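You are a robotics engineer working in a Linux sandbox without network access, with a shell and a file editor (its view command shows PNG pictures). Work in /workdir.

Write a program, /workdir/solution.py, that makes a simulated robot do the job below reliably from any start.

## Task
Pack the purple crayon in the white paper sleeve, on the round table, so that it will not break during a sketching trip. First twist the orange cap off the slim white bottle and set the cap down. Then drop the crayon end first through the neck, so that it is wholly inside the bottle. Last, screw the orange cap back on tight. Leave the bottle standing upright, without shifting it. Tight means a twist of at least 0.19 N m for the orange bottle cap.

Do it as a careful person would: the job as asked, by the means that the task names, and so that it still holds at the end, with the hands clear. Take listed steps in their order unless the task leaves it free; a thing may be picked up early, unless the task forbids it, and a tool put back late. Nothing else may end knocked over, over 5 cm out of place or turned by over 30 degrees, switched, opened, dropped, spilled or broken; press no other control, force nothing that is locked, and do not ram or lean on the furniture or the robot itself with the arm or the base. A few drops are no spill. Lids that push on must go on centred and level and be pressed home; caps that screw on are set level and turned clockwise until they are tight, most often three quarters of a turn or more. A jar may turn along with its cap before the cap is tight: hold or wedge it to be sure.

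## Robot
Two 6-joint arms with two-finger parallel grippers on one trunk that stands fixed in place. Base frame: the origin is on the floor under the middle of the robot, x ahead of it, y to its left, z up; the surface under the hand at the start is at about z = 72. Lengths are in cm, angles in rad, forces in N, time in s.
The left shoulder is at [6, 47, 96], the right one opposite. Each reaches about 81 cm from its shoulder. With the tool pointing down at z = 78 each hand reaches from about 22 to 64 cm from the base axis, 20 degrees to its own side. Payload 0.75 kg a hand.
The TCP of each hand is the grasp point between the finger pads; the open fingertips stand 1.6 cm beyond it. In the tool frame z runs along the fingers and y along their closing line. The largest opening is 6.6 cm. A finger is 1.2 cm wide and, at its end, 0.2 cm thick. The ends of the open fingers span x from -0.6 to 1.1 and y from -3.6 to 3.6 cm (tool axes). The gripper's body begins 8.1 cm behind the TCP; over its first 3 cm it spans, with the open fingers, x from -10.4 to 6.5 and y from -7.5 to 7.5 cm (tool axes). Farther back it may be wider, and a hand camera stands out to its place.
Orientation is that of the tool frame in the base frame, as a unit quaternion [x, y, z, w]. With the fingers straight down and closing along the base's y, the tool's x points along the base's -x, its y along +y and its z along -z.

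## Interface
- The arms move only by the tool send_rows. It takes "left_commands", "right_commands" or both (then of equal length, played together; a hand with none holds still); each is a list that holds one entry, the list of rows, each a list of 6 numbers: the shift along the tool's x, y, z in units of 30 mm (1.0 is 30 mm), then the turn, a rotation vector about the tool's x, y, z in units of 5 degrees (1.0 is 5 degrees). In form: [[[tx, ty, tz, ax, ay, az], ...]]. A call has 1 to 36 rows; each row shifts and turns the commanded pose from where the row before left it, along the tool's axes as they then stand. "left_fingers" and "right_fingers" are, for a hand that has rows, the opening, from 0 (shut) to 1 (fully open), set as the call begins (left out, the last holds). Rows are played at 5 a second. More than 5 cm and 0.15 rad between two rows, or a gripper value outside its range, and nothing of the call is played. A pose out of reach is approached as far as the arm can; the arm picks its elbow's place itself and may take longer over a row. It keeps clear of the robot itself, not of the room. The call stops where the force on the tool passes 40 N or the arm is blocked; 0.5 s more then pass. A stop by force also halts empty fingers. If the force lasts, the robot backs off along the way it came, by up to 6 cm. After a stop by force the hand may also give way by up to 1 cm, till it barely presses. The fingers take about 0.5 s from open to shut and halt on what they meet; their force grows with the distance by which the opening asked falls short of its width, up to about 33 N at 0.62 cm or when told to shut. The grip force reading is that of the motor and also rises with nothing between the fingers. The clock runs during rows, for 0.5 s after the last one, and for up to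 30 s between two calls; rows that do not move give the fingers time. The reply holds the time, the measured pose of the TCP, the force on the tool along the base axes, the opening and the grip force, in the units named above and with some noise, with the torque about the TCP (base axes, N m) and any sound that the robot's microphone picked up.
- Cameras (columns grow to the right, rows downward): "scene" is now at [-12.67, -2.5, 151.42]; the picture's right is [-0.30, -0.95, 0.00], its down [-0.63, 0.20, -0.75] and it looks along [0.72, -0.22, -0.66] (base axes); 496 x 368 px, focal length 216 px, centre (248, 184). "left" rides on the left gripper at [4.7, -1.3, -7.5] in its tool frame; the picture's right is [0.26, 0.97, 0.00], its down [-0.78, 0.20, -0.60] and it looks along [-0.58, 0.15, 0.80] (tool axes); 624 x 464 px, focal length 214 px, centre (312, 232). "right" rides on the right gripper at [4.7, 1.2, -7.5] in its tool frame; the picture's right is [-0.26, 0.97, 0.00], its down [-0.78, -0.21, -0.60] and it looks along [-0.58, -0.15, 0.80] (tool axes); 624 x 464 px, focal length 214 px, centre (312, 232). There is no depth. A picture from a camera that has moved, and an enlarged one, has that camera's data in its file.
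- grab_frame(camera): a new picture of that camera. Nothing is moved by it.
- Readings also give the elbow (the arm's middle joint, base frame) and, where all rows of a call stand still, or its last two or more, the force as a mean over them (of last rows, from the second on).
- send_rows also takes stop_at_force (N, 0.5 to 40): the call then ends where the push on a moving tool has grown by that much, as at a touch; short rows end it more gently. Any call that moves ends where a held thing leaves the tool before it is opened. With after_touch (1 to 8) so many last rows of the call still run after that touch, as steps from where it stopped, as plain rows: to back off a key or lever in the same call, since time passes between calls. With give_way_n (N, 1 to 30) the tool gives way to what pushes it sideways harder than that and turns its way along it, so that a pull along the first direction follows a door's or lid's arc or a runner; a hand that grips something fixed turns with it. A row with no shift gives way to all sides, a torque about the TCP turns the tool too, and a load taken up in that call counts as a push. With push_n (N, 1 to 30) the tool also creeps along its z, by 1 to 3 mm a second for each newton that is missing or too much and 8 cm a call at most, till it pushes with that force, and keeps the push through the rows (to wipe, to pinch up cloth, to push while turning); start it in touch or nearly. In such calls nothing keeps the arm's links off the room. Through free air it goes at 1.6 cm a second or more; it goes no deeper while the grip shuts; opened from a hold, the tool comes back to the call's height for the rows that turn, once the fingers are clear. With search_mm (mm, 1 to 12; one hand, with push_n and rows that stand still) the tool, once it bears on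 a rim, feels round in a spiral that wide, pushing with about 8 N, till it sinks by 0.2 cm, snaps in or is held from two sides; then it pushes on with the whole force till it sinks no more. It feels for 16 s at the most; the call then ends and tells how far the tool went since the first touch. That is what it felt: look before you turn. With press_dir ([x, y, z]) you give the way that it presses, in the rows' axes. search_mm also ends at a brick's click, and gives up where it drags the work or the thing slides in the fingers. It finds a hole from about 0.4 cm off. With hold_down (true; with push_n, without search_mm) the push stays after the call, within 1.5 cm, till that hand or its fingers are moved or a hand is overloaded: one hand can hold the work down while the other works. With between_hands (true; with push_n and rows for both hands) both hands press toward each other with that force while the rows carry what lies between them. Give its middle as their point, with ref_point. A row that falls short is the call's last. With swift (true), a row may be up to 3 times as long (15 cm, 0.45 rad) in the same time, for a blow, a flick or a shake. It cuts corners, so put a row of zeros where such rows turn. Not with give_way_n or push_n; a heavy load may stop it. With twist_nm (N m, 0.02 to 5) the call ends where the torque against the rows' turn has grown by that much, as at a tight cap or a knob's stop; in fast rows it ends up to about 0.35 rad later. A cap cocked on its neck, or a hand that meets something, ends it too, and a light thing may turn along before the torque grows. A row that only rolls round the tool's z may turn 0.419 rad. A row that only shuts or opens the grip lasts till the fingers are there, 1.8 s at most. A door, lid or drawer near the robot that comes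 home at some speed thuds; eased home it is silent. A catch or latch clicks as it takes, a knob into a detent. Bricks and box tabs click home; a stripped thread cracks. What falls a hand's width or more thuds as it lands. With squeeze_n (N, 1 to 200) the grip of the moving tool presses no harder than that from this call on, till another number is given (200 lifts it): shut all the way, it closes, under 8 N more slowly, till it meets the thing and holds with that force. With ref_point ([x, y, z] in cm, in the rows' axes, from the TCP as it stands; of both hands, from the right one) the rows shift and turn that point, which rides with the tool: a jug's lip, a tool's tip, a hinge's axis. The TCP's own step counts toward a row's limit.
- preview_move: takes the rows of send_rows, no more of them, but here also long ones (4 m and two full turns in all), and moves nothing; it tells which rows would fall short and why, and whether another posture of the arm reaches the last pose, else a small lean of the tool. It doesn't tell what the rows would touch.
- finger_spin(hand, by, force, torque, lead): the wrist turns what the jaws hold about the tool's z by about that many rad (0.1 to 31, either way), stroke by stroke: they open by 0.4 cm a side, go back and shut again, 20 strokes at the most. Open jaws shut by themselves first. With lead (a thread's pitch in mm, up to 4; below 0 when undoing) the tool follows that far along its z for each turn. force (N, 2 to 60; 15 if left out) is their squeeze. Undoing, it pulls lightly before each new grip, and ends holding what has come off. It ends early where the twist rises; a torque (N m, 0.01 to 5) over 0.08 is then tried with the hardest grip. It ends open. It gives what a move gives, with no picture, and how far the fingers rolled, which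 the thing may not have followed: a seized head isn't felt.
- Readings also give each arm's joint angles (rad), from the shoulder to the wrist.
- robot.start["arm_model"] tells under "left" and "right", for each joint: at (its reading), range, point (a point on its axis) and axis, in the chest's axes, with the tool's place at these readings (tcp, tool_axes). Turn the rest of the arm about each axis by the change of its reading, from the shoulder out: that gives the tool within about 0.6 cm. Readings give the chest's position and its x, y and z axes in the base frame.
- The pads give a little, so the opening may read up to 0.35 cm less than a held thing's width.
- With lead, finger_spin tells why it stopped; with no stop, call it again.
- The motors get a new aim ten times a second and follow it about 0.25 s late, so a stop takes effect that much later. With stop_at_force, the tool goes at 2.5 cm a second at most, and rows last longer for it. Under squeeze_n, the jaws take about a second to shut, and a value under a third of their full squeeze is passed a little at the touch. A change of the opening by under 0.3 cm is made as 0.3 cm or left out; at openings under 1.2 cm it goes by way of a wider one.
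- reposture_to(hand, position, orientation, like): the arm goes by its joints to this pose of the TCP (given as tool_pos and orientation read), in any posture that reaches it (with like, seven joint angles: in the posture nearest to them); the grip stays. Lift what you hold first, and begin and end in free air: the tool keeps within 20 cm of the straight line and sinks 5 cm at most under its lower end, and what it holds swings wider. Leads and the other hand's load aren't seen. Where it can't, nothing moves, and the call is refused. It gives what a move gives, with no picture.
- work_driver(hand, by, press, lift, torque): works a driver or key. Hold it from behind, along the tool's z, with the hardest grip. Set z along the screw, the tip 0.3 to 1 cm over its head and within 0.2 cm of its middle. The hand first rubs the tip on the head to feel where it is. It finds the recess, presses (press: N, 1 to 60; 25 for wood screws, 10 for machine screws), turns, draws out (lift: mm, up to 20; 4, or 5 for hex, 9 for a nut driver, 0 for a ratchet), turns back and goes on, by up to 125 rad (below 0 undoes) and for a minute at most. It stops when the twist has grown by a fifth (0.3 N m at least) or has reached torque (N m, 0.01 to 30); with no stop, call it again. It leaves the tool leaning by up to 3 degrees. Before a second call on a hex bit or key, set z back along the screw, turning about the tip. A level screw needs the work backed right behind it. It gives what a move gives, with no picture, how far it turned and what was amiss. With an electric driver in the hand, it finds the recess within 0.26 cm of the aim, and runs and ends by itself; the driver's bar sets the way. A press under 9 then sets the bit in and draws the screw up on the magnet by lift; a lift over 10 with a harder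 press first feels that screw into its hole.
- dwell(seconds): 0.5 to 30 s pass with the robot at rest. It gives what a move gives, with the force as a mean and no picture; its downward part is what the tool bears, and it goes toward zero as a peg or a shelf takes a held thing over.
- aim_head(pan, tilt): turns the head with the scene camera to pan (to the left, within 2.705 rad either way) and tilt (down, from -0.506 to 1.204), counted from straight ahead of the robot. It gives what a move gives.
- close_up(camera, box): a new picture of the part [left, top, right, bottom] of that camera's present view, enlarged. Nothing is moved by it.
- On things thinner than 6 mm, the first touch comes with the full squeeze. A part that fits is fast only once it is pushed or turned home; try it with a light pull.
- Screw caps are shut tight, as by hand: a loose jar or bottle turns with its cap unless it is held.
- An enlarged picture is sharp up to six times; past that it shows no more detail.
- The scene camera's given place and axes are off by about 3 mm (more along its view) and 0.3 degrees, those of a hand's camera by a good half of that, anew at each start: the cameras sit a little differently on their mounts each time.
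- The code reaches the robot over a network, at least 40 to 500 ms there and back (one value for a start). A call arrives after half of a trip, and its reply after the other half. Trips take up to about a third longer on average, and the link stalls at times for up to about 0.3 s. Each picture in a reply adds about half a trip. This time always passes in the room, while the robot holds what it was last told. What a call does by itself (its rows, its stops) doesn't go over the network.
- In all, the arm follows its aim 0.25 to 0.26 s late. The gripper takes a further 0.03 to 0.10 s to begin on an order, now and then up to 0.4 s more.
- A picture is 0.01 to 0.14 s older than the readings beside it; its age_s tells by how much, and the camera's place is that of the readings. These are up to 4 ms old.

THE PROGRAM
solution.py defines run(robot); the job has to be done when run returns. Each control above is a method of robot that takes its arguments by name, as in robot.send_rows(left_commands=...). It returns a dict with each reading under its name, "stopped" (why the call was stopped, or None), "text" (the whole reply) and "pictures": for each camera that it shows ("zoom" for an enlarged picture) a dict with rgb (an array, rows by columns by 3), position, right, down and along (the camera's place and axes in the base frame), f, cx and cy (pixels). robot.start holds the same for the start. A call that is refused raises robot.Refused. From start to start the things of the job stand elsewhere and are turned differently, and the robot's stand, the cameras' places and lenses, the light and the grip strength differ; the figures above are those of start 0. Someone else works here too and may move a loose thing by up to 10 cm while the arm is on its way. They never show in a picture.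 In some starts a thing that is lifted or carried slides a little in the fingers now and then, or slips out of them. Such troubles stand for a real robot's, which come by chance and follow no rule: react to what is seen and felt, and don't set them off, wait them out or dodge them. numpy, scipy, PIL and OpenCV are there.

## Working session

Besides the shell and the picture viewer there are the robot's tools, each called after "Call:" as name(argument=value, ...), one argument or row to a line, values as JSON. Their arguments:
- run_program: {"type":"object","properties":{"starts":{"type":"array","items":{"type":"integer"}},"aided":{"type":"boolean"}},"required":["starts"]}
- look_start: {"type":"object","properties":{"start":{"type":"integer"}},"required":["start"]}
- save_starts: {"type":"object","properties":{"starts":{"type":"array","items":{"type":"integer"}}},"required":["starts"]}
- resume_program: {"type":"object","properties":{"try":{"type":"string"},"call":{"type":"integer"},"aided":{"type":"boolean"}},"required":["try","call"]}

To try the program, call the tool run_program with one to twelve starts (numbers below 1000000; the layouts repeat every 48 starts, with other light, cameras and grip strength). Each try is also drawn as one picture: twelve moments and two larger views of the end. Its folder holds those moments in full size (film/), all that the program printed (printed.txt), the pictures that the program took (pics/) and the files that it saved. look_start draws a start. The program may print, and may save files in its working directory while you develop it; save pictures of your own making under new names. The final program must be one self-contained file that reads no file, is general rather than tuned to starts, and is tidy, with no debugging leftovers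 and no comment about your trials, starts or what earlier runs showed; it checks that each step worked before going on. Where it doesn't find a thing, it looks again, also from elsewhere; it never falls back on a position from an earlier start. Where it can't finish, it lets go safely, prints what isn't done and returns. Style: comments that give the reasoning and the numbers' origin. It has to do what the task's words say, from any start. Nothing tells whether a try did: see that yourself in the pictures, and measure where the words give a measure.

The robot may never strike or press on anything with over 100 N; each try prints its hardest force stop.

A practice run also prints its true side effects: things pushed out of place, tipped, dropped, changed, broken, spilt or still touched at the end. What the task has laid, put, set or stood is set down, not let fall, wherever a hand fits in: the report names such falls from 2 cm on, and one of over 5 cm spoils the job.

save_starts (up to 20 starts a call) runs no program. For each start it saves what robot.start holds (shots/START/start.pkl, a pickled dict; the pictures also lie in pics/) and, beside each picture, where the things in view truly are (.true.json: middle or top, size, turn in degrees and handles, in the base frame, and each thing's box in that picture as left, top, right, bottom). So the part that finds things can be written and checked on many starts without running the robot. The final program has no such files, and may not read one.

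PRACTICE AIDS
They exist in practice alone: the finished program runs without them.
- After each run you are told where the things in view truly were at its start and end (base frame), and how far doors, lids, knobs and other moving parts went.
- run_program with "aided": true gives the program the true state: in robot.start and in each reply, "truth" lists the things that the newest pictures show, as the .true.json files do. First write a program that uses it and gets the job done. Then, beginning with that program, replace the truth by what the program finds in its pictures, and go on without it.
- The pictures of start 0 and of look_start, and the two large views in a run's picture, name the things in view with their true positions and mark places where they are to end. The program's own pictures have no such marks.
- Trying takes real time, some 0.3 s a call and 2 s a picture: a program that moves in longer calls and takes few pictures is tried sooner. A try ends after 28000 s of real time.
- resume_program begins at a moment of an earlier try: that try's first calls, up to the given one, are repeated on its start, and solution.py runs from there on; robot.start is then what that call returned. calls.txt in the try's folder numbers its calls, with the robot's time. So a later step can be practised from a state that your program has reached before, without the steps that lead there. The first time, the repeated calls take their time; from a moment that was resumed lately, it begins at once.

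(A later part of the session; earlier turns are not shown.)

```bash
cd /workdir && cat src/c_arm.py src/d_room.py
```

```text
# ---------------------------------------------------------------- the arms

OPEN = 6.6    # the largest opening
TIP = 1.6     # how far the fingertips stand beyond the TCP
STILL = [0.0] * 6
# Joints that choose between the two wrist postures: bent down, or in line with the forearm.
WRIST_DOWN = np.array([0, 0, 2, 0, 1.4, 0])
WRIST_AHEAD = np.zeros(6)


def block(x, y, z):
    return list(product(*[np.linspace(low, high, int((high - low) / 2.6) + 2) for low, high in (x, y, z)]))


# Points on the hand, in the tool's axes: the body (a cross within the task's bounds), the wrist, and
# the open fingers, which are wedges that grow by 0.3 cm a cm.
HULL = np.array(block((-2.6, 2.6), (-7.5, 7.5), (-11.5, -7.5)) + block((-10.4, 6.5), (-2.3, 2.3), (-13, -8))
                + block((-3, 3), (-3, 3), (-24, -13))
                + [(x * (0.85 + 0.3 * d), y * (3.5 + 0.3 * d), TIP - d)
                   for x in (-1, 0, 1) for y in (-1, 1) for d in (0, 2.3, 4.6, 7)])


class Trouble(Exception):
    """A step has not worked."""


class Link:
    """The robot's calls; keeps the newest readings."""

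    def __init__(self, robot):
        self.robot = robot
        self.now = dict(robot.start)

    def __call__(self, name, **arguments):
        try:
            reply = getattr(self.robot, name)(**arguments)
        except self.robot.Refused as refusal:
            raise Trouble(f"{name} was refused: {refusal}") from None
        self.now.update({key: value for key, value in reply.items() if value is not None})
        return reply


def close_up(link, camera, whole, points, margin):
    """An enlarged picture (six times at most) that holds these points, with a margin (rad) round them."""
    uv = whole.pixel(points)
    low, high = uv.min(0) - margin * whole.f, uv.max(0) + margin * whole.f
    half = whole.size * np.clip(np.max((high - low) / whole.size), 1 / 6, 1) / 2
    middle = np.clip((low + high) / 2, half, whole.size - half)
    box = [int(round(v)) for v in np.append(middle - half, middle + half)]
    return View(link("close_up", camera=camera, box=box)["pictures"]["zoom"])


class Chain:
    """An arm's geometry, from the robot's arm model: waist, shoulder, elbow and a wrist whose three axes meet."""

    LIVE = [0, 1, 3, 4, 5, 6]   # the third of the seven listed joints does not move

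    def __init__(self, model, chest):
        points = np.array(model["point"] + [model["tcp"]]) + chest
        self.shoulder = points[1]
        self.upper, self.fore, self.nose = norm(np.diff(points[[1, 3, 5, 7]], axis=0), axis=1)
        upper = points[3] - points[1]
        # the upper arm is cranked: it leans by this much more than the shoulder reads
        self.kink = np.arctan2(upper @ np.cross(model["axis"][1], UP), upper[2]) - model["at"][1]
        mirror = np.sign(model["axis"][0][2])
        self.signs = np.array([mirror, 1, 1, mirror, 1, mirror])
        self.limits = np.sort(np.array(model["range"])[self.LIVE].T * self.signs, axis=0)

    def forward(self, q):
        waist = about_z(q[0])
        forearm = waist @ about_y(q[1] + q[2])
        axes = forearm @ about_z(q[3]) @ about_y(q[4]) @ about_z(q[5])
        elbow = self.shoulder + self.upper * waist @ about_y(q[1] + self.kink)[:, 2]
        return elbow + self.fore * forearm[:, 2] + self.nose * axes[:, 2], axes

    def slack(self, place, axes):
        """How much farther from the shoulder the wrist could be."""
        return self.upper + self.fore - norm(place - self.nose * axes[:, 2] - self.shoulder)

    def inverse(self, place, axes):
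        """Both wrist postures with the elbow up; none if the pose is out of reach."""
        wrist = place - self.nose * axes[:, 2] - self.shoulder
        span = norm(wrist)
        if not 5 < span < self.upper + self.fore - 0.05:
            return []
        uneven = (self.upper ** 2 - self.fore ** 2) / span
        up, down = np.arccos((span + uneven) / 2 / self.upper), np.arccos((span - uneven) / 2 / self.fore)
        yaw, lean = np.arctan2(wrist[1], wrist[0]), np.arccos(wrist[2] / span)
        rest = (about_z(yaw) @ about_y(lean + down)).T @ axes
        return [np.array([yaw, lean - up - self.kink, up + down + self.kink,
                          np.arctan2(s * rest[1, 2], s * rest[0, 2]), s * np.arccos(np.clip(rest[2, 2], -1, 1)),
                          np.arctan2(s * rest[2, 1], -s * rest[2, 0])]) for s in (1, -1)]


class Arm:
    """One arm. Poses (place, axes) are true ones, as far as its camera has shown; joint angles are read ones."""

    def __init__(self, link, hand):
        self.link, self.hand = link, hand
        self.chain = Chain(link.now["arm_model"][hand], link.now["chest position"])
        self.shoulder = self.chain.shoulder
        self.errors = np.zeros(12)   # the joints' zeros; shift and turn of the camera on its mount
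        self.sightings = []
        self.droop = np.zeros(6)     # what the joints have lately fallen short by, beyond their usual sag
        self.load = []               # points on what it carries, in the tool's axes
        self.rest = None             # the pose in which what it carries would rest on the table
        self.aim = self.chain.forward(self.joints)   # the commanded pose, from which rows count
        self.picture = link.now["pictures"][hand]
        place, axes = self.aim
        lens = View(self.picture)
        self.lens = axes.T @ (lens.eye - place), lens.axes @ axes

    def read(self, name):
        return self.link.now[f"{self.hand}_{name}"]

    @property
    def joints(self):
        """The encoders' steps of 1.5 mrad, refined with the finer reading of the tool's place."""
        q = np.array(self.read("joint angles"))[Chain.LIVE] * self.chain.signs
        place = self.chain.forward(q)[0]
        jac = np.column_stack([(self.chain.forward(q + d)[0] - place) / 1e-4 for d in 1e-4 * np.eye(6)])
        return q + np.linalg.solve(jac.T @ jac + 200 * np.eye(6), jac.T @ (self.read("tool_pos") - place))

    @property
    def calibrated(self):
        return len(self.sightings) >= 4

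    def forward(self, q):
        return self.chain.forward(q + self.errors[:6])

    @property
    def pose(self):
        return self.forward(self.joints)

    def postures(self, place, axes, margin=0.0):
        """The joints for that pose that keep this margin from their stops."""
        found = [(q - self.errors[:6] + np.pi) % (2 * np.pi) - np.pi for q in self.chain.inverse(place, axes)]
        low, high = self.chain.limits
        return [q for q in found if np.all((q >= low + margin) & (q <= high - margin))]

    def nearest(self, place, axes, like, margin=0.0):
        return min(self.postures(place, axes, margin), key=lambda q: norm(q - like), default=None)

    def hull(self, place, axes):
        return place + np.vstack([HULL, *self.load]) @ axes.T

    def span(self, places):
        return norm(places[..., :2] - self.shoulder[:2], axis=-1)

    def outward(self, place):
        return unit((place - self.shoulder) * [1, 1, 0])

    def pitched(self, place, pitch):
        """Tool axes pointing away from the shoulder and down by pitch degrees, the camera below."""
        out, a = self.outward(place), np.radians(pitch)
        return frame(out * np.cos(a) - UP * np.sin(a), -out * np.sin(a) - UP * np.cos(a))

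    def over(self, place, axis, roll):
        """Tool axes pointing down along that axis, with the last joint at this angle."""
        q = self.nearest(place, bend(UP, axis) @ self.pitched(place, 90), WRIST_DOWN)
        if q is None:
            raise Trouble(f"the {self.hand} arm cannot reach down at {np.round(place, 1)}")
        return self.forward(np.append(q[:5], roll))[1]

    # --- the hand's camera

    def hides(self, view, points):
        """Which of these points the fingers cover in that view."""
        place, axes = self.pose
        x, y, z = np.moveaxis((view.between(points) - place) @ axes, -1, 0)
        wedge, out = 0.3 * (TIP - z), np.abs(y) - self.read("grip_width") / 2
        return np.any((z < TIP + 0.1) & (np.abs(x - 0.25) < 1.0 + wedge) & (out > -0.1) & (out < 0.5 + wedge), 1)

    def camera(self, q, eye, axes, errors):
        """The true place and axes of the camera from those that are given at these joints."""
        (read, read_axes), (true, true_axes) = self.chain.forward(q), self.chain.forward(q + errors[:6])
        return (true + true_axes @ (read_axes.T @ (eye - read) + errors[6:9]),
                axes @ read_axes @ (true_axes @ turn(errors[9:])).T)

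    def look(self, points, margin=0.08):
        """An enlarged picture of these points, with the camera's true pose."""
        q, whole = self.joints, View(self.picture)
        place, axes = self.chain.forward(q)
        whole.eye, whole.axes = self.camera(q, place + axes @ self.lens[0], self.lens[1] @ axes.T, self.errors)
        view = close_up(self.link, self.hand, whole, points, margin)
        view.given = self.joints, view.eye, view.axes
        view.eye, view.axes = self.camera(*view.given, self.errors)
        return view

    def learn(self, view, seen, foot):
        """Add a sighting of the upright bottle at a known place, and fit the errors to all sightings."""
        # beyond the picture's own doubt, play in the gears leaves about 1 mm and 0.2 degrees
        doubt = seen.doubt + np.diag(np.square([0.1, 0.1, 0.1, 0.0035, 0.0035]))
        self.sightings.append((view.given, view.axes @ (seen.base - view.eye), view.axes @ seen.axis, foot,
                               square_to(seen.axis), np.linalg.cholesky(np.linalg.inv(doubt)).T))
        # the errors' sizes as the task gives them: degrees at the hand; 2 mm and 0.2 degrees for the camera
        usual = np.array([0.02, 0.025, 0.025, 0.05, 0.05, 0.05] + [0.2] * 3 + [0.004] * 3)

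        def misses(scaled):
            out = [scaled]
            for given, base, axis, place, across, weight in self.sightings:
                eye, axes = self.camera(*given, scaled * usual)
                out.append(weight @ np.append(eye + base @ axes - place, across @ (axis @ axes - UP)))
            return np.concatenate(out)

        self.errors = least_squares(misses, self.errors / usual, loss="soft_l1", f_scale=2.0).x * usual

    # --- motion

    def band(self, q):
        """How far the command must lie from each joint before it slides: the middle and the half width.

        The middle is the sag under the links' weight, the half width the friction (both measured
        by turning each joint back and forth).
        """
        upper, fore = np.sin(q[1] + self.chain.kink), np.sin(q[1] + q[2])
        nose = self.chain.forward(q)[1][:, 2] @ about_z(q[0])[:, 0]
        sag = np.array([0, 0.021 * upper + 0.0075 * fore, 0.0066 * fore + 0.0014 * nose, 0, 0.0044 * nose, 0])
        return self.droop - sag, np.array([0.003, 0.019, 0.006, 0.003, 0.004, 0.004])

    def rows_to(self, poses):
        """Rows (in units of 3 cm and 5 degrees) that lead the command through these read poses."""
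        rows = []
        for place, axes in poses:
            start, start_axes = self.aim
            spin = rotvec(start_axes.T @ axes)
            count = int(max(norm(place - start) / 4.5, norm(spin) / 0.14)) + 1   # a row may be 5 cm and 0.15 rad
            for i in range(count):
                shift = (start_axes @ turn(spin * i / count)).T @ (place - start) / count
                rows.append([float(v) for v in np.append(shift / 3.0, np.degrees(spin / count) / 5.0)])
            self.aim = place, axes
        return rows

    def send(self, rows, fingers=None, **options):
        if fingers is not None:
            options[f"{self.hand}_fingers"] = float(np.clip(fingers / OPEN, 0, 1))
        for i in range(0, len(rows), 36):
            reply = self.link("send_rows", **{f"{self.hand}_commands": [rows[i:i + 36]]}, **options)
            if reply["stopped"]:
                self.halt(reply["stopped"])
            if "out of reach" in reply["text"]:
                raise Trouble(f"the {self.hand} arm fell short of its aim")

    def halt(self, why):
        self.aim = self.chain.forward(self.joints)   # a stop sets the command to the measured pose
        raise Trouble(f"the {self.hand} arm was stopped: {why}")

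    def open(self, width=OPEN):
        self.send([STILL] * 2, fingers=width)

    def grip(self, squeeze, width, spare=0.25):
        """Shut the fingers on a thing of that width."""
        self.send([STILL] * 6, fingers=0, squeeze_n=squeeze)
        if self.read("grip_width") > width:
            self.send([STILL] * 6)   # the gripper is late at times
        self.check_grip(width, spare)

    def check_grip(self, width, spare=0.25):
        """The pads give, and the thing may lie a little askew."""
        if not 0.7 * width - 0.1 < self.read("grip_width") < width + spare:
            raise Trouble(f"the {self.hand} fingers read {self.read('grip_width')} cm on a thing of {width} cm")

    def nudge(self, shift):
        """Move the command alone, as for a light lasting push."""
        self.send(self.rows_to([(self.aim[0] + shift, self.aim[1])]))

    def roll(self, by, rate, rise=0.0):
        """Turn the last joint alone, by rate rad a row at most, and rise meanwhile as a thread does."""
        count = int(abs(by) / rate) + 1
        place, axes = self.aim
        self.aim = place - rise * axes[:, 2], axes @ about_z(by)
        row = [0.0, 0.0, float(-rise / count / 3.0), 0.0, 0.0, float(np.degrees(by / count) / 5.0)]
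        self.send([row] * count + [STILL] * 2)

    def path(self, place, axes=None, step=2.0):
        """The joints along the straight way to that pose; None if it leaves the reach or flips the wrist."""
        path = [self.joints]
        start, start_axes = self.forward(path[0])
        spin = rotvec(start_axes.T @ axes) if axes is not None else np.zeros(3)
        count = int(max(norm(place - start) / step, norm(spin) / 0.1)) + 1
        for share in np.arange(1, count + 1) / count:
            path.append(self.nearest(start + share * (place - start), start_axes @ turn(share * spin), path[-1]))
            if path[-1] is None or np.abs(path[-1] - path[-2]).max() > 0.6:
                return None
        return path

    def line(self, place, axes=None, step=2.0, free=True):
        """Go straight, by that step a row. Only a move through free air tells of the droop.

        The command leads each joint by its friction, and at the end goes back to the middle of
        the band, so that the arm neither creeps on nor presses.
        """
        path = self.path(place, axes, step)
        if path is None:
            raise Trouble(f"the {self.hand} arm has no straight way to {np.round(place, 1)}")
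        aims, way = [], np.zeros(6)
        for before, q in zip(path, path[1:]):
            way = np.clip(way + (q - before) / 0.003, -1, 1)   # a joint that barely moves is barely led
            middle, half = self.band(q)
            if not aims:
                aims.append(before + middle + way * half)
            aims.append(q + middle + way * half)
        self.send(self.rows_to([self.chain.forward(q) for q in aims + [aims[-1], path[-1] + middle]]))
        if free:
            self.droop = np.clip(self.droop + 0.4 * np.clip(path[-1] - self.joints, -0.015, 0.015), -0.012, 0.012)

    def sink(self, place, axes):
        """Go down toward that pose, and tell whether something bears the tool before it is there.

        In free air the tool ends within 0.3 cm of its aim, and friction reads as up to 15 N. Height
        left over and upward force together pass the limit only on something firm.
        """
        self.line(place, axes, step=0.4, free=False)
        print('    sink', (self.pose[0] - place).round(2), self.read('contact_force'))  # dbg
        return self.pose[0][2] - place[2] + self.read("contact_force")[2] / 40 > 0.7

    def lower(self, place, axes):
        """Go down to where something stops the tool at about that place."""
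        if not any(self.sink(place - depth * UP, axes) for depth in np.arange(0.4, 2.3, 0.3)):
            raise Trouble(f"nothing bears the {self.hand} tool at {np.round(place, 1)}")

    def settle(self, place, axes, within=0.15, tries=4, step=2.0):
        """Go straight, and again till the tool is there; its height scatters three times as much as the rest."""
        for _ in range(tries):
            self.line(place, axes, step)
            here, here_axes = self.pose
            miss = norm((here - place) * [1, 1, 0.35])
            print('    settle', self.hand, (here - place).round(2), np.degrees(rotvec(here_axes @ axes.T)).round(2))  # dbg
            if miss > 1.2:   # more than friction explains: do not push on
                raise Trouble(f"something keeps the {self.hand} tool {miss:.1f} cm off its aim")
            if miss < within and norm(rotvec(here_axes.T @ axes)) < 0.1 * within:
                return

    def swing(self, goal):
        """Go by the joints. A swing that strays far from the straight line is refused, so it is cut in pieces."""
        start, stride, left = self.joints, 1.5, True
        while left:
            left = int(np.abs(goal - start)[:5].max() / stride)
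            q = start + (goal - start) / (left + 1)
            place, axes = self.chain.forward(q + self.band(q)[0])
            try:
                stopped = self.link("reposture_to", hand=self.hand, position=[float(v) for v in place],
                                    orientation=[float(v) for v in Rotation.from_matrix(axes).as_quat()],
                                    like=[float(v) for v in np.insert(q * self.chain.signs, 2, 0.0)])["stopped"]
            except Trouble:
                print('   refused', start.round(2), q.round(2))  # dbg
                stride, left = np.abs(q - start)[:5].max() * 0.6, True
                if stride < 0.1:
                    raise
                continue
            start, self.aim = q, (place, axes)
            if stopped:
                self.halt(stopped)


# ---------------------------------------------------------------- the table

class Scene:
    """The head's camera. Its picture of the bottle fixes the frame that both arms are calibrated to."""

    MIDDLE = np.array([46.0, 0.0, TABLE])   # of the stretch of table that the arms reach

    def __init__(self, link):
        self.link = link
        self.whole = View(link.now["pictures"]["scene"])
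        self.bare = self.solid = None
        self.centre = self.MIDDLE
        self.patch = self.whole.pixel(around(self.MIDDLE, 12, 1.0))   # pixels that show cloth for the most part
        # where even that is burnt out to white, the camera would find things that are not there
        self.dazzled = np.median(self.whole.sample(self.patch).min(1)) > 235

    def zoom(self, points, margin=0.02):
        return close_up(self.link, "scene", self.whole, np.asarray(points), margin)

    def find_near(self, parts, place, radius=11):
        """Look round that place; unless told otherwise, as far as someone may have moved the thing (10 cm)."""
        return None if self.dazzled else locate(self.zoom([place + 5 * UP]), parts, place, radius)

    def find(self, parts, last=None):
        """Look where the thing was last, then over the table's middle, its sides and its far part."""
        seen = None if last is None else self.find_near(parts, last)
        if seen or self.dazzled:
            return seen
        for shift in [(0, 0, 0), (0, -35, 0), (0, 35, 0), (20, 0, 0)]:
            view = self.zoom(self.MIDDLE + shift + list(product((-22, 22), (-34, 34), (0, 8))), 0)
            for base, axis in search(view, parts, self.MIDDLE, 50, 3):
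                seen = self.find_near(parts, base + (parts is CRAYON) * axis * CRAYON_LENGTH / 2, 7)
                if seen:
                    return seen
        return None

    def survey(self, known):
        """Map the bare cloth, and the room that things other than the known ones (point sets) may fill."""
        view = self.whole = View(self.link("grab_frame", camera="scene")["pictures"]["scene"])
        rgb = cv2.GaussianBlur(view.rgb, (0, 0), 0.8)
        # the cloth has 0.65 to 0.8 as much red as green, by the camera's cast; in the sun it burns out to white
        red = (rgb[..., 0] + 8) / (rgb[..., 1] + 8)
        usual = min(np.median(view.sample(self.patch, red)), 0.8)
        cloth = np.uint8(red < np.interp(rgb[..., 1], (170, 245), (1.18 * usual, 1.02)))
        # the robot's own grey platform may look as blue
        platform = view.pixel([(x, y, PLATFORM[1]) for x, y in product((-15, PLATFORM[0] + 1), (-65, 65))])
        cv2.fillConvexPoly(cloth, cv2.convexHull(np.int32(platform)), 0)
        patches = cv2.morphologyEx(cloth, cv2.MORPH_OPEN, np.ones((3, 3)))
        _, labels, _, centres = cv2.connectedComponentsWithStats(patches)
        table = 1 + np.bincount(labels[view.size[1] // 3:].ravel())[1:].argmax()   # the largest patch near by
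        top = cv2.fillConvexPoly(0 * cloth, cv2.convexHull(cv2.findNonZero(np.uint8(labels == table))), 1)
        top &= np.maximum.accumulate(labels[::-1] == table)[::-1]   # with no cloth in front of it, it is the floor
        self.bare = cv2.distanceTransform(top & cloth, cv2.DIST_L2, 5)
        self.centre = view.meet(view.eye + view.ray(centres[table]), TABLE * UP)
        for points in known:
            hull = cv2.convexHull(np.int32(view.pixel(points).round()))
            cv2.polylines(cv2.fillConvexPoly(cloth, hull, 1), [hull], True, 1, 6)
        _, labels, sizes, _ = cv2.connectedComponentsWithStats(1 - cloth)
        cloth |= sizes[labels, cv2.CC_STAT_AREA] < 25   # glints
        # a thing may stand wherever the cloth is hidden, and be as tall as no cloth shows behind it;
        # the table's ragged hem is left out, and nothing on it is taller than the brushes (27 cm)
        cells = around(self.MIDDLE, 65, 1.0)
        cells = cells[view.sample(view.pixel(cells), cv2.erode(top, np.ones((27, 27)))) > 0]
        columns = cells[:, None] + np.arange(28)[:, None] * UP
        filled = np.cumprod(view.sample(view.pixel(columns), np.float32(cloth)) < 0.5, 1) > 0
        self.solid = cKDTree(columns[filled & filled[:, 4:5]])   # what is under 4 cm passes below the hand's body

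    def room_at(self, places):
        """How far the cloth is bare round these places on the table."""
        uv = self.whole.pixel(places)
        return self.whole.sample(uv, self.bare) / self.whole.scale(self.MIDDLE) * self.whole.holds(uv)

    def gap(self, points):
        """The least distance from these points to the other things on the table, up to 5 cm."""
        if self.solid is None:
            return 5.0
        return min(self.solid.query(points, distance_upper_bound=5)[0].min(), 5.0)
```

```bash
cd /workdir && sed -n 1,400p src/e_job.py
```

```text
# ---------------------------------------------------------------- the job

STROKE = 2.8      # the last joint is turned this far either way, a little short of its stops
THREAD = 0.3      # how far the cap rises in one turn
CAP_GRIP = 1.9    # the TCP over the cap's lower edge: the fingertips end just above that edge
ON_CAP = CAP_SEAT + CAP_GRIP
# The holding hand lies nearly level, as it reaches farthest so, and just high enough for its camera,
# which hangs below it, to clear the table.
HOLD_HEIGHT, HOLD_PITCH = 9.3, 8
DOWN_REACH = 57   # how far from its shoulder a hand can work while it points straight down
OPEN_SPOT = np.array([39.0, 0.0, TABLE])   # both hands reach this place with ease

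# A way to take the crayon. end (1: the point, -1: the butt) goes into the neck first. tilt leans the
# fingers toward that end, and skew turns them off the crayon's line (both in degrees). With a drag,
# it is not packed yet but only slid that way over the table.
Grasp = namedtuple("Grasp", "cost arm place axes hull gap tilt end skew drag", defaults=[None])


def spread(points, foot):
    """The least distance from these points to a bottle that stands there."""
    return np.hypot(np.maximum(norm(points[:, :2] - foot[:2], axis=1) - CAP_WIDTH / 2, 0),
                    np.maximum(points[:, 2] - TABLE - 16, 0)).min()


def off_trunk(points):
    """The least distance from these points to the robot's own platform."""
    return norm(np.maximum(points[:, ::2] - PLATFORM, 0), axis=1).min()


class Job:
    """The steps of the job, and what is known of its things."""

    def __init__(self, robot):
        self.link = Link(robot)
        self.scene = Scene(self.link)
        self.arms = [Arm(self.link, "left"), Arm(self.link, "right")]
        self.shape = CAPPED            # how the bottle looked last
        self.foot = self.home = None   # where the bottle stands, and where it has to end
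        self.touched = False           # whether a hand may have moved it since it was last seen
        self.cap = self.spot = None    # where the loose cap is, and where it was set down
        self.crayon = None
        self.packed = False
        self.tried = []                # the hands and ends with which the crayon has been taken

    # --- getting about

    def other(self, arm):
        return self.arms[arm is self.arms[0]]

    def roles(self, foot):
        """The nearer hand turns the cap, since a hand that points down reaches less far; the other holds."""
        return sorted(self.arms, key=lambda arm: arm.span(foot))

    def clearances(self, arm, place, axes):
        """The hand's distances from the table, the bottle, the other hand, the platform and other things.

        4 cm is ample. The last two are drawn too large already, and so get a head start.
        """
        points, other = arm.hull(place, axes), self.other(arm)
        return np.array([points[:, 2].min() - TABLE, 5 if self.foot is None else spread(points, self.foot),
                         cdist(points[::2], other.hull(*other.pose)[::2]).min() - 1,
                         off_trunk(points) + 3, self.scene.gap(points) + 1.5])

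    def travel(self, arm, goal):
        """Swing to these joints, by way of raised poses where the hand would pass too near something."""
        def over(q):
            """The pose itself and poses over it, drawn in (the reach shrinks with height) or not, by height."""
            place, axes = arm.forward(q)
            higher = [(lift, arm.nearest(place + lift * (UP - draw * arm.outward(place)), axes, q, 0.05))
                      for lift, draw in product((6, 12, 18), (0.6, 0.2, -0.2)) if place[2] < TABLE + 30]
            return [(0, tuple(q))] + [(lift, tuple(q)) for lift, q in higher if q is not None]

        @cache
        def leg(a, b):
            """The least share of the needed clearances that a swing between these joints keeps."""
            between = np.linspace(a, b, 2 + int(12 * np.abs(np.subtract(a, b)).max()))
            return min(np.min(self.clearances(arm, *arm.forward(q)) / needed) for q in between)

        def room(stops):
            return min(map(leg, stops, stops[1:]))

        start = arm.joints
        # no way can keep farther off than its own ends do
        needed = np.clip(0.8 * np.minimum(*[self.clearances(arm, *arm.forward(q)) for q in (start, goal)]), 0.01, 4)
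        pairs = sorted(product(over(start), over(goal)), key=lambda pair: pair[0][0] + pair[1][0])
        ways = [(tuple(start), first, last, tuple(goal)) for (_, first), (_, last) in pairs]
        stops = next((way for way in ways if room(way) >= 1), None) or max(ways, key=room)
        if room(stops) < 0.37:   # 1.5 cm of the 4
            raise Trouble(f"the {arm.hand} arm has no free way")
        print('  travel', arm.hand, goal.round(2), 'stops', len(set(stops)), round(room(stops), 1), needed.round(1))  # dbg
        for before, q in zip(stops, stops[1:]):
            if q != before:
                arm.swing(np.array(q))

    def go(self, arm, place, axes, like=None):
        q = arm.nearest(place, axes, arm.joints if like is None else like)
        if q is None:
            raise Trouble(f"the {arm.hand} arm cannot reach {np.round(place, 1)}")
        self.travel(arm, q)

    def set_down(self, arm):
        """Lower what the hand carries till the table bears it, ease off and let go."""
        place, axes = arm.rest
        off = arm.pose[0] - place
        if off[2] > 5 and norm(off[:2]) > 2:
            self.go(arm, place + 5 * UP, axes)
        arm.line(place + UP, axes)
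        arm.lower(place, axes)
        arm.line(arm.pose[0], free=False)
        arm.rest = None
        arm.open()

    def park(self, arm):
        """Put down what the hand has, back away from it and go out of the head camera's sight."""
        if arm.rest and arm.read("grip_width") > 0.3:
            if arm.load and spread(arm.hull(*arm.pose), self.foot) < 2:   # first up, off the neck
                arm.line(arm.pose[0] + 5 * UP, step=0.7, free=False)
            self.set_down(arm)
        arm.rest, arm.load = None, []
        if arm.read("grip_width") < OPEN - 0.3:
            arm.open()
        place, axes = arm.pose
        if place[2] < TABLE + 20:   # something may stand between the fingers
            back = UP if axes[2, 2] < -0.7 else -axes[:, 2]
            for way in (8 * back, 4 * back + 6 * UP, 8 * UP, -4 * axes[:, 2]):
                if arm.path(place + way):
                    arm.line(place + way)
                    break
        side = np.array([24, np.sign(arm.shoulder[1]) * 38, 104])
        if norm(place - side) > 6:
            self.go(arm, side, arm.pitched(side, 90), WRIST_DOWN)

    def clear(self):
        """Park both hands: first the steeper, upper one, while the other may still steady the bottle."""
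        upper, lower = sorted(self.arms, key=lambda arm: arm.pose[1][2, 2])
        try:
            self.park(upper)
        finally:
            self.park(lower)

    # --- finding things

    def note_bottle(self, shape, seen):
        """Take note of how and where the bottle is seen; tell how far that is from where it was."""
        moved = np.zeros(3) if self.foot is None else seen.base - self.foot
        if self.home is None:
            self.home = seen.base
        elif not self.touched and norm(moved) > 1:
            self.home = self.home + moved   # someone else has put it there, so there it belongs
        self.shape, self.foot, self.touched = shape, seen.base, False
        return norm(moved)

    def glance(self):
        """Seek the bottle with the head's camera, with the cap or without; tell how far it has moved, if it is seen."""
        for shape, radius in ((CAPPED, 11), (UNCAPPED, 3)):   # white alone is too common to seek far
            seen = self.foot is not None and self.scene.find_near(shape, self.foot, radius)
            if seen:
                return self.note_bottle(shape, seen)
        seen = self.scene.find(self.shape, self.foot)
        return seen and self.note_bottle(self.shape, seen)

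    def find_bottle(self):
        """Find the bottle anew, with the head's camera or else with those of the hands."""
        if self.glance() is None:
            self.note_bottle(*self.look_about([CAPPED, UNCAPPED], self.foot, "bottle"))

    def viewpoint(self, arm, target, back, side, height, roll, leeway=40):
        """Joints that aim the hand's camera at the target from that place, or by the leeway farther back."""
        out = arm.outward(target)
        for back in np.arange(back, back + leeway, 1.5):
            eye = target - back * out + side * np.cross(UP, out) + height * UP
            axes = frame(target - eye, -out - UP) @ about_z(roll) @ about_y(0.3)   # 0.3: it looks past the fingers
            place = eye - axes @ arm.lens[0]
            q = arm.nearest(place, axes, WRIST_DOWN, 0.1)
            if q is not None and arm.chain.slack(place, axes) > 3.5 and self.clearances(arm, place, axes).min() > 4:
                return q
        return None

    def sight(self, arm):
        """Let the arm learn from a look at the bottle; at first its camera may point wrong by 9 degrees."""
        new = len(arm.sightings) < 2
        view = arm.look(bottle_points(self.foot), 0.16 if new else 0.08)
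        base, axis = snap(view, self.foot, UP, self.shape, 0.16 if new else 0.1, arm.hides)
        seen = fit(view, base, axis, self.shape, hidden=arm.hides)
        if seen and seen.share.min() > 0.4 and seen.share.mean() > 0.6:
            arm.learn(view, seen, self.foot)
        print('  sight', arm.hand, seen and ((seen.base + 10 * seen.axis - self.foot - 10 * UP).round(2), np.degrees(seen.axis[:2]).round(1), seen.share.round(2)), np.degrees(arm.errors[:6]).round(1), arm.errors[6:9].round(2))  # dbg

    def calibrate(self, arm):
        """Look at the bottle from several sides, and with the wrist rolled, till the arm's errors are known."""
        for _ in range(3):
            if arm.calibrated:
                return
            for view in [(10, 0, 23, 0), (12, 10, 22, 0), (6, 0, 22, 1.5), (6, 0, 22, -1.5), (12, -10, 22, 0),
                         (20, 0, 15, 0)]:
                q = self.viewpoint(arm, self.foot + 8 * UP, *view)
                if q is not None:
                    self.travel(arm, q)
                    self.sight(arm)
            self.park(arm)
            if (self.glance() or 0) > 0.4:   # it was moved meanwhile, which spoils the sightings
                arm.sightings, arm.errors = [], np.zeros(12)
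        if not arm.calibrated:
            raise Trouble(f"the {arm.hand} camera does not make out the bottle")

    def look_about(self, shapes, place, name):
        """Seek a thing with the hands' cameras, at that place and over the table's halves; give shape and pose."""
        targets = [p for p in (place, self.scene.MIDDLE - (0, 14, 0), self.scene.MIDDLE + (0, 14, 0)) if p is not None]
        for target, (back, roll) in product(targets, ((20, 0), (5, 1.5))):   # aslant, then steeply
            arm = min(self.arms, key=lambda arm: (not arm.calibrated, arm.span(target)))
            q = self.viewpoint(arm, target + 5 * UP, back, 0, 31, roll)   # higher than the brushes
            if q is None:
                continue
            self.travel(arm, q)
            view = arm.look([target + 5 * UP], 0.5)
            found = [locate(view, shape, target, 22, 0.01 if arm.calibrated else 2, arm.hides) for shape in shapes]
            self.park(arm)
            for shape, seen in zip(shapes, found):
                if seen and not arm.calibrated:   # the bottle stands upright, which tells how far the camera leans
                    level = view.eye + bend(seen.axis, UP) @ (seen.base - view.eye)
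                    seen = seen._replace(base=view.meet(level, TABLE * UP))
                if seen:
                    return shape, seen
        raise Trouble(f"the {name} is not to be seen")

    def find(self, parts, last, name):
        """Find a small thing with the head's camera, or else with those of the hands."""
        seen = self.scene.find(parts, last)
        if not seen:
            self.calibrate(self.roles(self.foot)[0])
            behind = self.foot + 7 * unit((self.foot - self.scene.whole.eye) * [1, 1, 0])   # hidden from the head
            seen = self.look_about([parts], behind if last is None else last, name)[1]
        return seen

    def take_stock(self):
        """Find what lies loose, and map the rest of the table."""
        known = [bottle_points(self.foot)]
        if self.shape is UNCAPPED:
            self.cap = self.find(LOOSE_CAP, self.cap, "cap").base
            known.append(rings(self.cap, UP, CAP, 8))
        else:
            self.cap = None
        if not self.packed:
            self.crayon = self.find(CRAYON, self.crayon and self.crayon.base, "crayon")
            known.append(rings(self.crayon.base, self.crayon.axis, np.vstack([BUTT, POINT]), 8))
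        self.scene.survey(known)

    # --- the bottle

    def hold(self, arm, pitch):
        """Take the bottle's body from the side, and keep it down on the table."""
        self.calibrate(arm)
        for _ in range(3):
            place = self.foot + HOLD_HEIGHT * UP
            axes = arm.pitched(place, pitch)
            self.go(arm, place - 9 * axes[:, 2], axes, WRIST_AHEAD)
            if (self.glance() or 0) < 0.8:   # the open fingers have 1.8 cm to spare on either side
                break
        else:
            raise Trouble("the bottle does not stay in its place")
        arm.settle(place - 4 * axes[:, 2], axes, 0.3, 2)
        arm.line(place, axes, 1.0)
        arm.grip(30, BOTTLE_WIDTH)
        self.touched = True
        arm.nudge(-0.4 * UP)
        state(arm, 'hold'); tr(self.link, 1)  # dbg

    def carry(self, goal):
        """Move the bottle, just high enough to pass over the crayon; and again if it is seen off the goal."""
        arm = min(self.arms, key=lambda arm: max(arm.span(self.foot), arm.span(goal)))

        def bent(pitch):
            """How far the wrist keeps from straight, where it could not steer; -1 if it is near a stop."""
            ends = [arm.nearest(p, arm.pitched(p, pitch), WRIST_AHEAD, 0.15) for foot in (self.foot, goal)
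                    for p in (foot + HOLD_HEIGHT * UP, foot + (HOLD_HEIGHT + 3) * UP - 8 * arm.outward(foot))]
            return min(-1 if q is None else min(-q[4], 0.6) for q in ends)

        self.hold(arm, max((25, 15, 35, 5, 45), key=bent))
        arm.rest = place, axes = arm.pose
        way = goal - self.foot
        for _ in range(3):
            arm.line(place + 1.8 * UP, step=0.7, free=False)
            place, axes = place + way, bend(arm.outward(place), arm.outward(place + way)) @ axes
            arm.line(place + 1.8 * UP, axes, 1.0, free=False)
            arm.check_grip(BOTTLE_WIDTH)
            arm.rest, self.foot = (place, axes), goal
            arm.lower(place, axes)
            seen = self.scene.find_near(self.shape, goal, 3)
            state(arm, 'carried'); tr(self.link)  # dbg
            if not seen or norm(seen.base - goal) < (0.3 if goal is self.home else 1.0):
                break
            (place, axes), way = arm.pose, goal - seen.base
        arm.line(arm.pose[0], free=False)   # ease off, lest the bottle spring aside as it is let go
        arm.rest = None
        self.park(arm)
        self.find_bottle()

    def workable(self, foot, grasps, spare):
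        """Whether the job can be done on a bottle that is brought there, with that much (cm) to spare."""
        turner, holder = self.roles(foot)
        top = foot + (ON_CAP + 2.6) * UP   # where the cap has just left the neck
        side = foot + HOLD_HEIGHT * UP + (0.3 + spare) * holder.outward(foot)
        if turner.chain.slack(top, turner.pitched(top, 90)) <= 1.5 + spare:
            return False
        if not holder.postures(side, holder.pitched(side, HOLD_PITCH)):
            return False
        if self.cap is not None:
            # the turner has to get at the loose cap, and the bottle must not sweep it along on the way
            gaps = [norm(place - self.cap) for place in np.linspace(self.foot, foot, 20)]
            if turner.span(self.cap) > DOWN_REACH or gaps[-1] < 8 + 4 * spare or min(gaps) < min(4.5, gaps[0] - 0.1):
                return False
        return self.packed or (spread(np.linspace(*crayon_ends(*self.crayon[:2]), 10), foot) > 0.8 + spare
                               and any(spread(grasp.hull, foot) > 2.2 + spare for grasp in grasps))

    def prepare(self):
        """Clear the hands, find the things and see that they can be worked on; give the crayon's grasps."""
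        self.clear()
        self.find_bottle()
        for _ in range(6):
            self.take_stock()
            grasps = [] if self.packed else self.choices()
            ready = [grasp for grasp in grasps if spread(grasp.hull, self.foot) > 2.2]
            if ready and ready[0].drag is not None:
                self.draw_in(ready[0])
            elif not self.workable(self.foot, grasps, 0):
                places = around(self.foot, 25, 1.0)
                far = norm(places - self.foot, axis=1)
                free = self.scene.room_at(places) > np.minimum(4, far - 3.5)   # the bottle hides cloth itself
                for arm in self.arms:
                    free &= arm.span(places) > 36   # nearer, the arm cannot fold enough to carry it
                goal = next((p for p in places[free][np.argsort(far[free])] if self.workable(p, grasps, 1.5)), None)
                if goal is None:
                    break
                self.carry(goal)
            elif all(arm.calibrated for arm in self.arms):
                return ready
            for arm in self.roles(self.foot):   # this takes a while, so the things are sought anew after it
                self.calibrate(arm)
        raise Trouble("the bottle is not where both hands reach it")

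    def put_back(self):
        """Stand the bottle where it stood, as nearly as the soft arms can."""
        self.clear()
        self.find_bottle()
        if norm(self.foot - self.home) > 0.6:
            self.carry(self.home)
        tr(self.link)  # dbg
        if norm(self.foot - self.home) > 0.6:
            raise Trouble("the bottle is not yet in its place")

    # --- the cap

    def beside(self, points, holder=None):
        """How far these points are from the bottle, and from that hand once it holds the bottle."""
        if holder is None:
            return spread(points, self.foot)
        held = self.foot + HOLD_HEIGHT * UP
        hand = holder.hull(held, holder.pitched(held, HOLD_PITCH))
        return min(spread(points, self.foot), cdist(points, hand).min() - 1)

    def cap_spot(self, turner, holder):
        """A pose in which the turner sets the cap on bare cloth: near by, far from the edge and the crayon."""
        places = around(self.foot, 24, 1.5)
        places = places[self.scene.room_at(places) > 2.5]
        cost = 0.15 * norm(places - self.scene.centre, axis=1) + 0.1 * norm(places - self.foot, axis=1)
        cost -= np.minimum(self.scene.room_at(places), 7)
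        if not self.packed:
            cost -= 0.5 * np.minimum(norm(places - crayon_middle(self.crayon), axis=1), 18)
        for spare, place in product((2, 0), places[np.argsort(cost)] + CAP_GRIP * UP):   # with room to spare, if any
            if 30 < turner.span(place) < DOWN_REACH - 1 - spare and norm(place - self.foot) > 10 + spare:
                axes = turner.over(place, UP, -STROKE)
                points = turner.hull(place, axes)
                if min(self.beside(points, holder) - spare, self.scene.gap(points), off_trunk(points)) > 3:
                    self.cap = self.spot = place - CAP_GRIP * UP
                    return place, axes
        raise Trouble("there is no bare place for the cap")

    def grip_cap(self, arm, roll):
        """Take the cap on the held bottle from above, with the wrist's axis on the bottle's; give that axis."""
        base = self.foot
        place = base + (ON_CAP + 5.5) * UP - 2.5 * arm.outward(base)   # drawn in, as the reach shrinks with height
        self.go(arm, place, arm.over(place, UP, roll), WRIST_DOWN)
        for height, reach, within in ((ON_CAP + 1, 1.0, 0.4), (ON_CAP, 0.4, 0.15)):   # roughly, then finely
            seen = fit(arm.look(bottle_points(base)), base, UP, CAPPED, reach, (0.7, 0.7, 0.015), arm.hides)
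            print('  see', seen and ((seen.base - base).round(2), np.degrees(seen.axis[:2]).round(1), seen.share.round(2)))  # dbg
            if not seen or seen.share[0] < 0.4:
                raise Trouble(f"the {arm.hand} camera does not find the cap on the bottle")
            axis = seen.axis
            base = seen.base + ON_CAP * (axis - UP)   # the foot of an upright bottle with its cap at that place
            place = seen.base + height * axis
            arm.settle(place, arm.over(place, axis, roll), within)
        arm.grip(30, CAP_WIDTH)
        state(arm, 'cap'); tr(self.link)  # dbg
        return axis

    def regrip(self, arm, roll):
        """Let go of the cap, turn the wrist to this angle and take the cap again."""
        arm.open(4.5)
```

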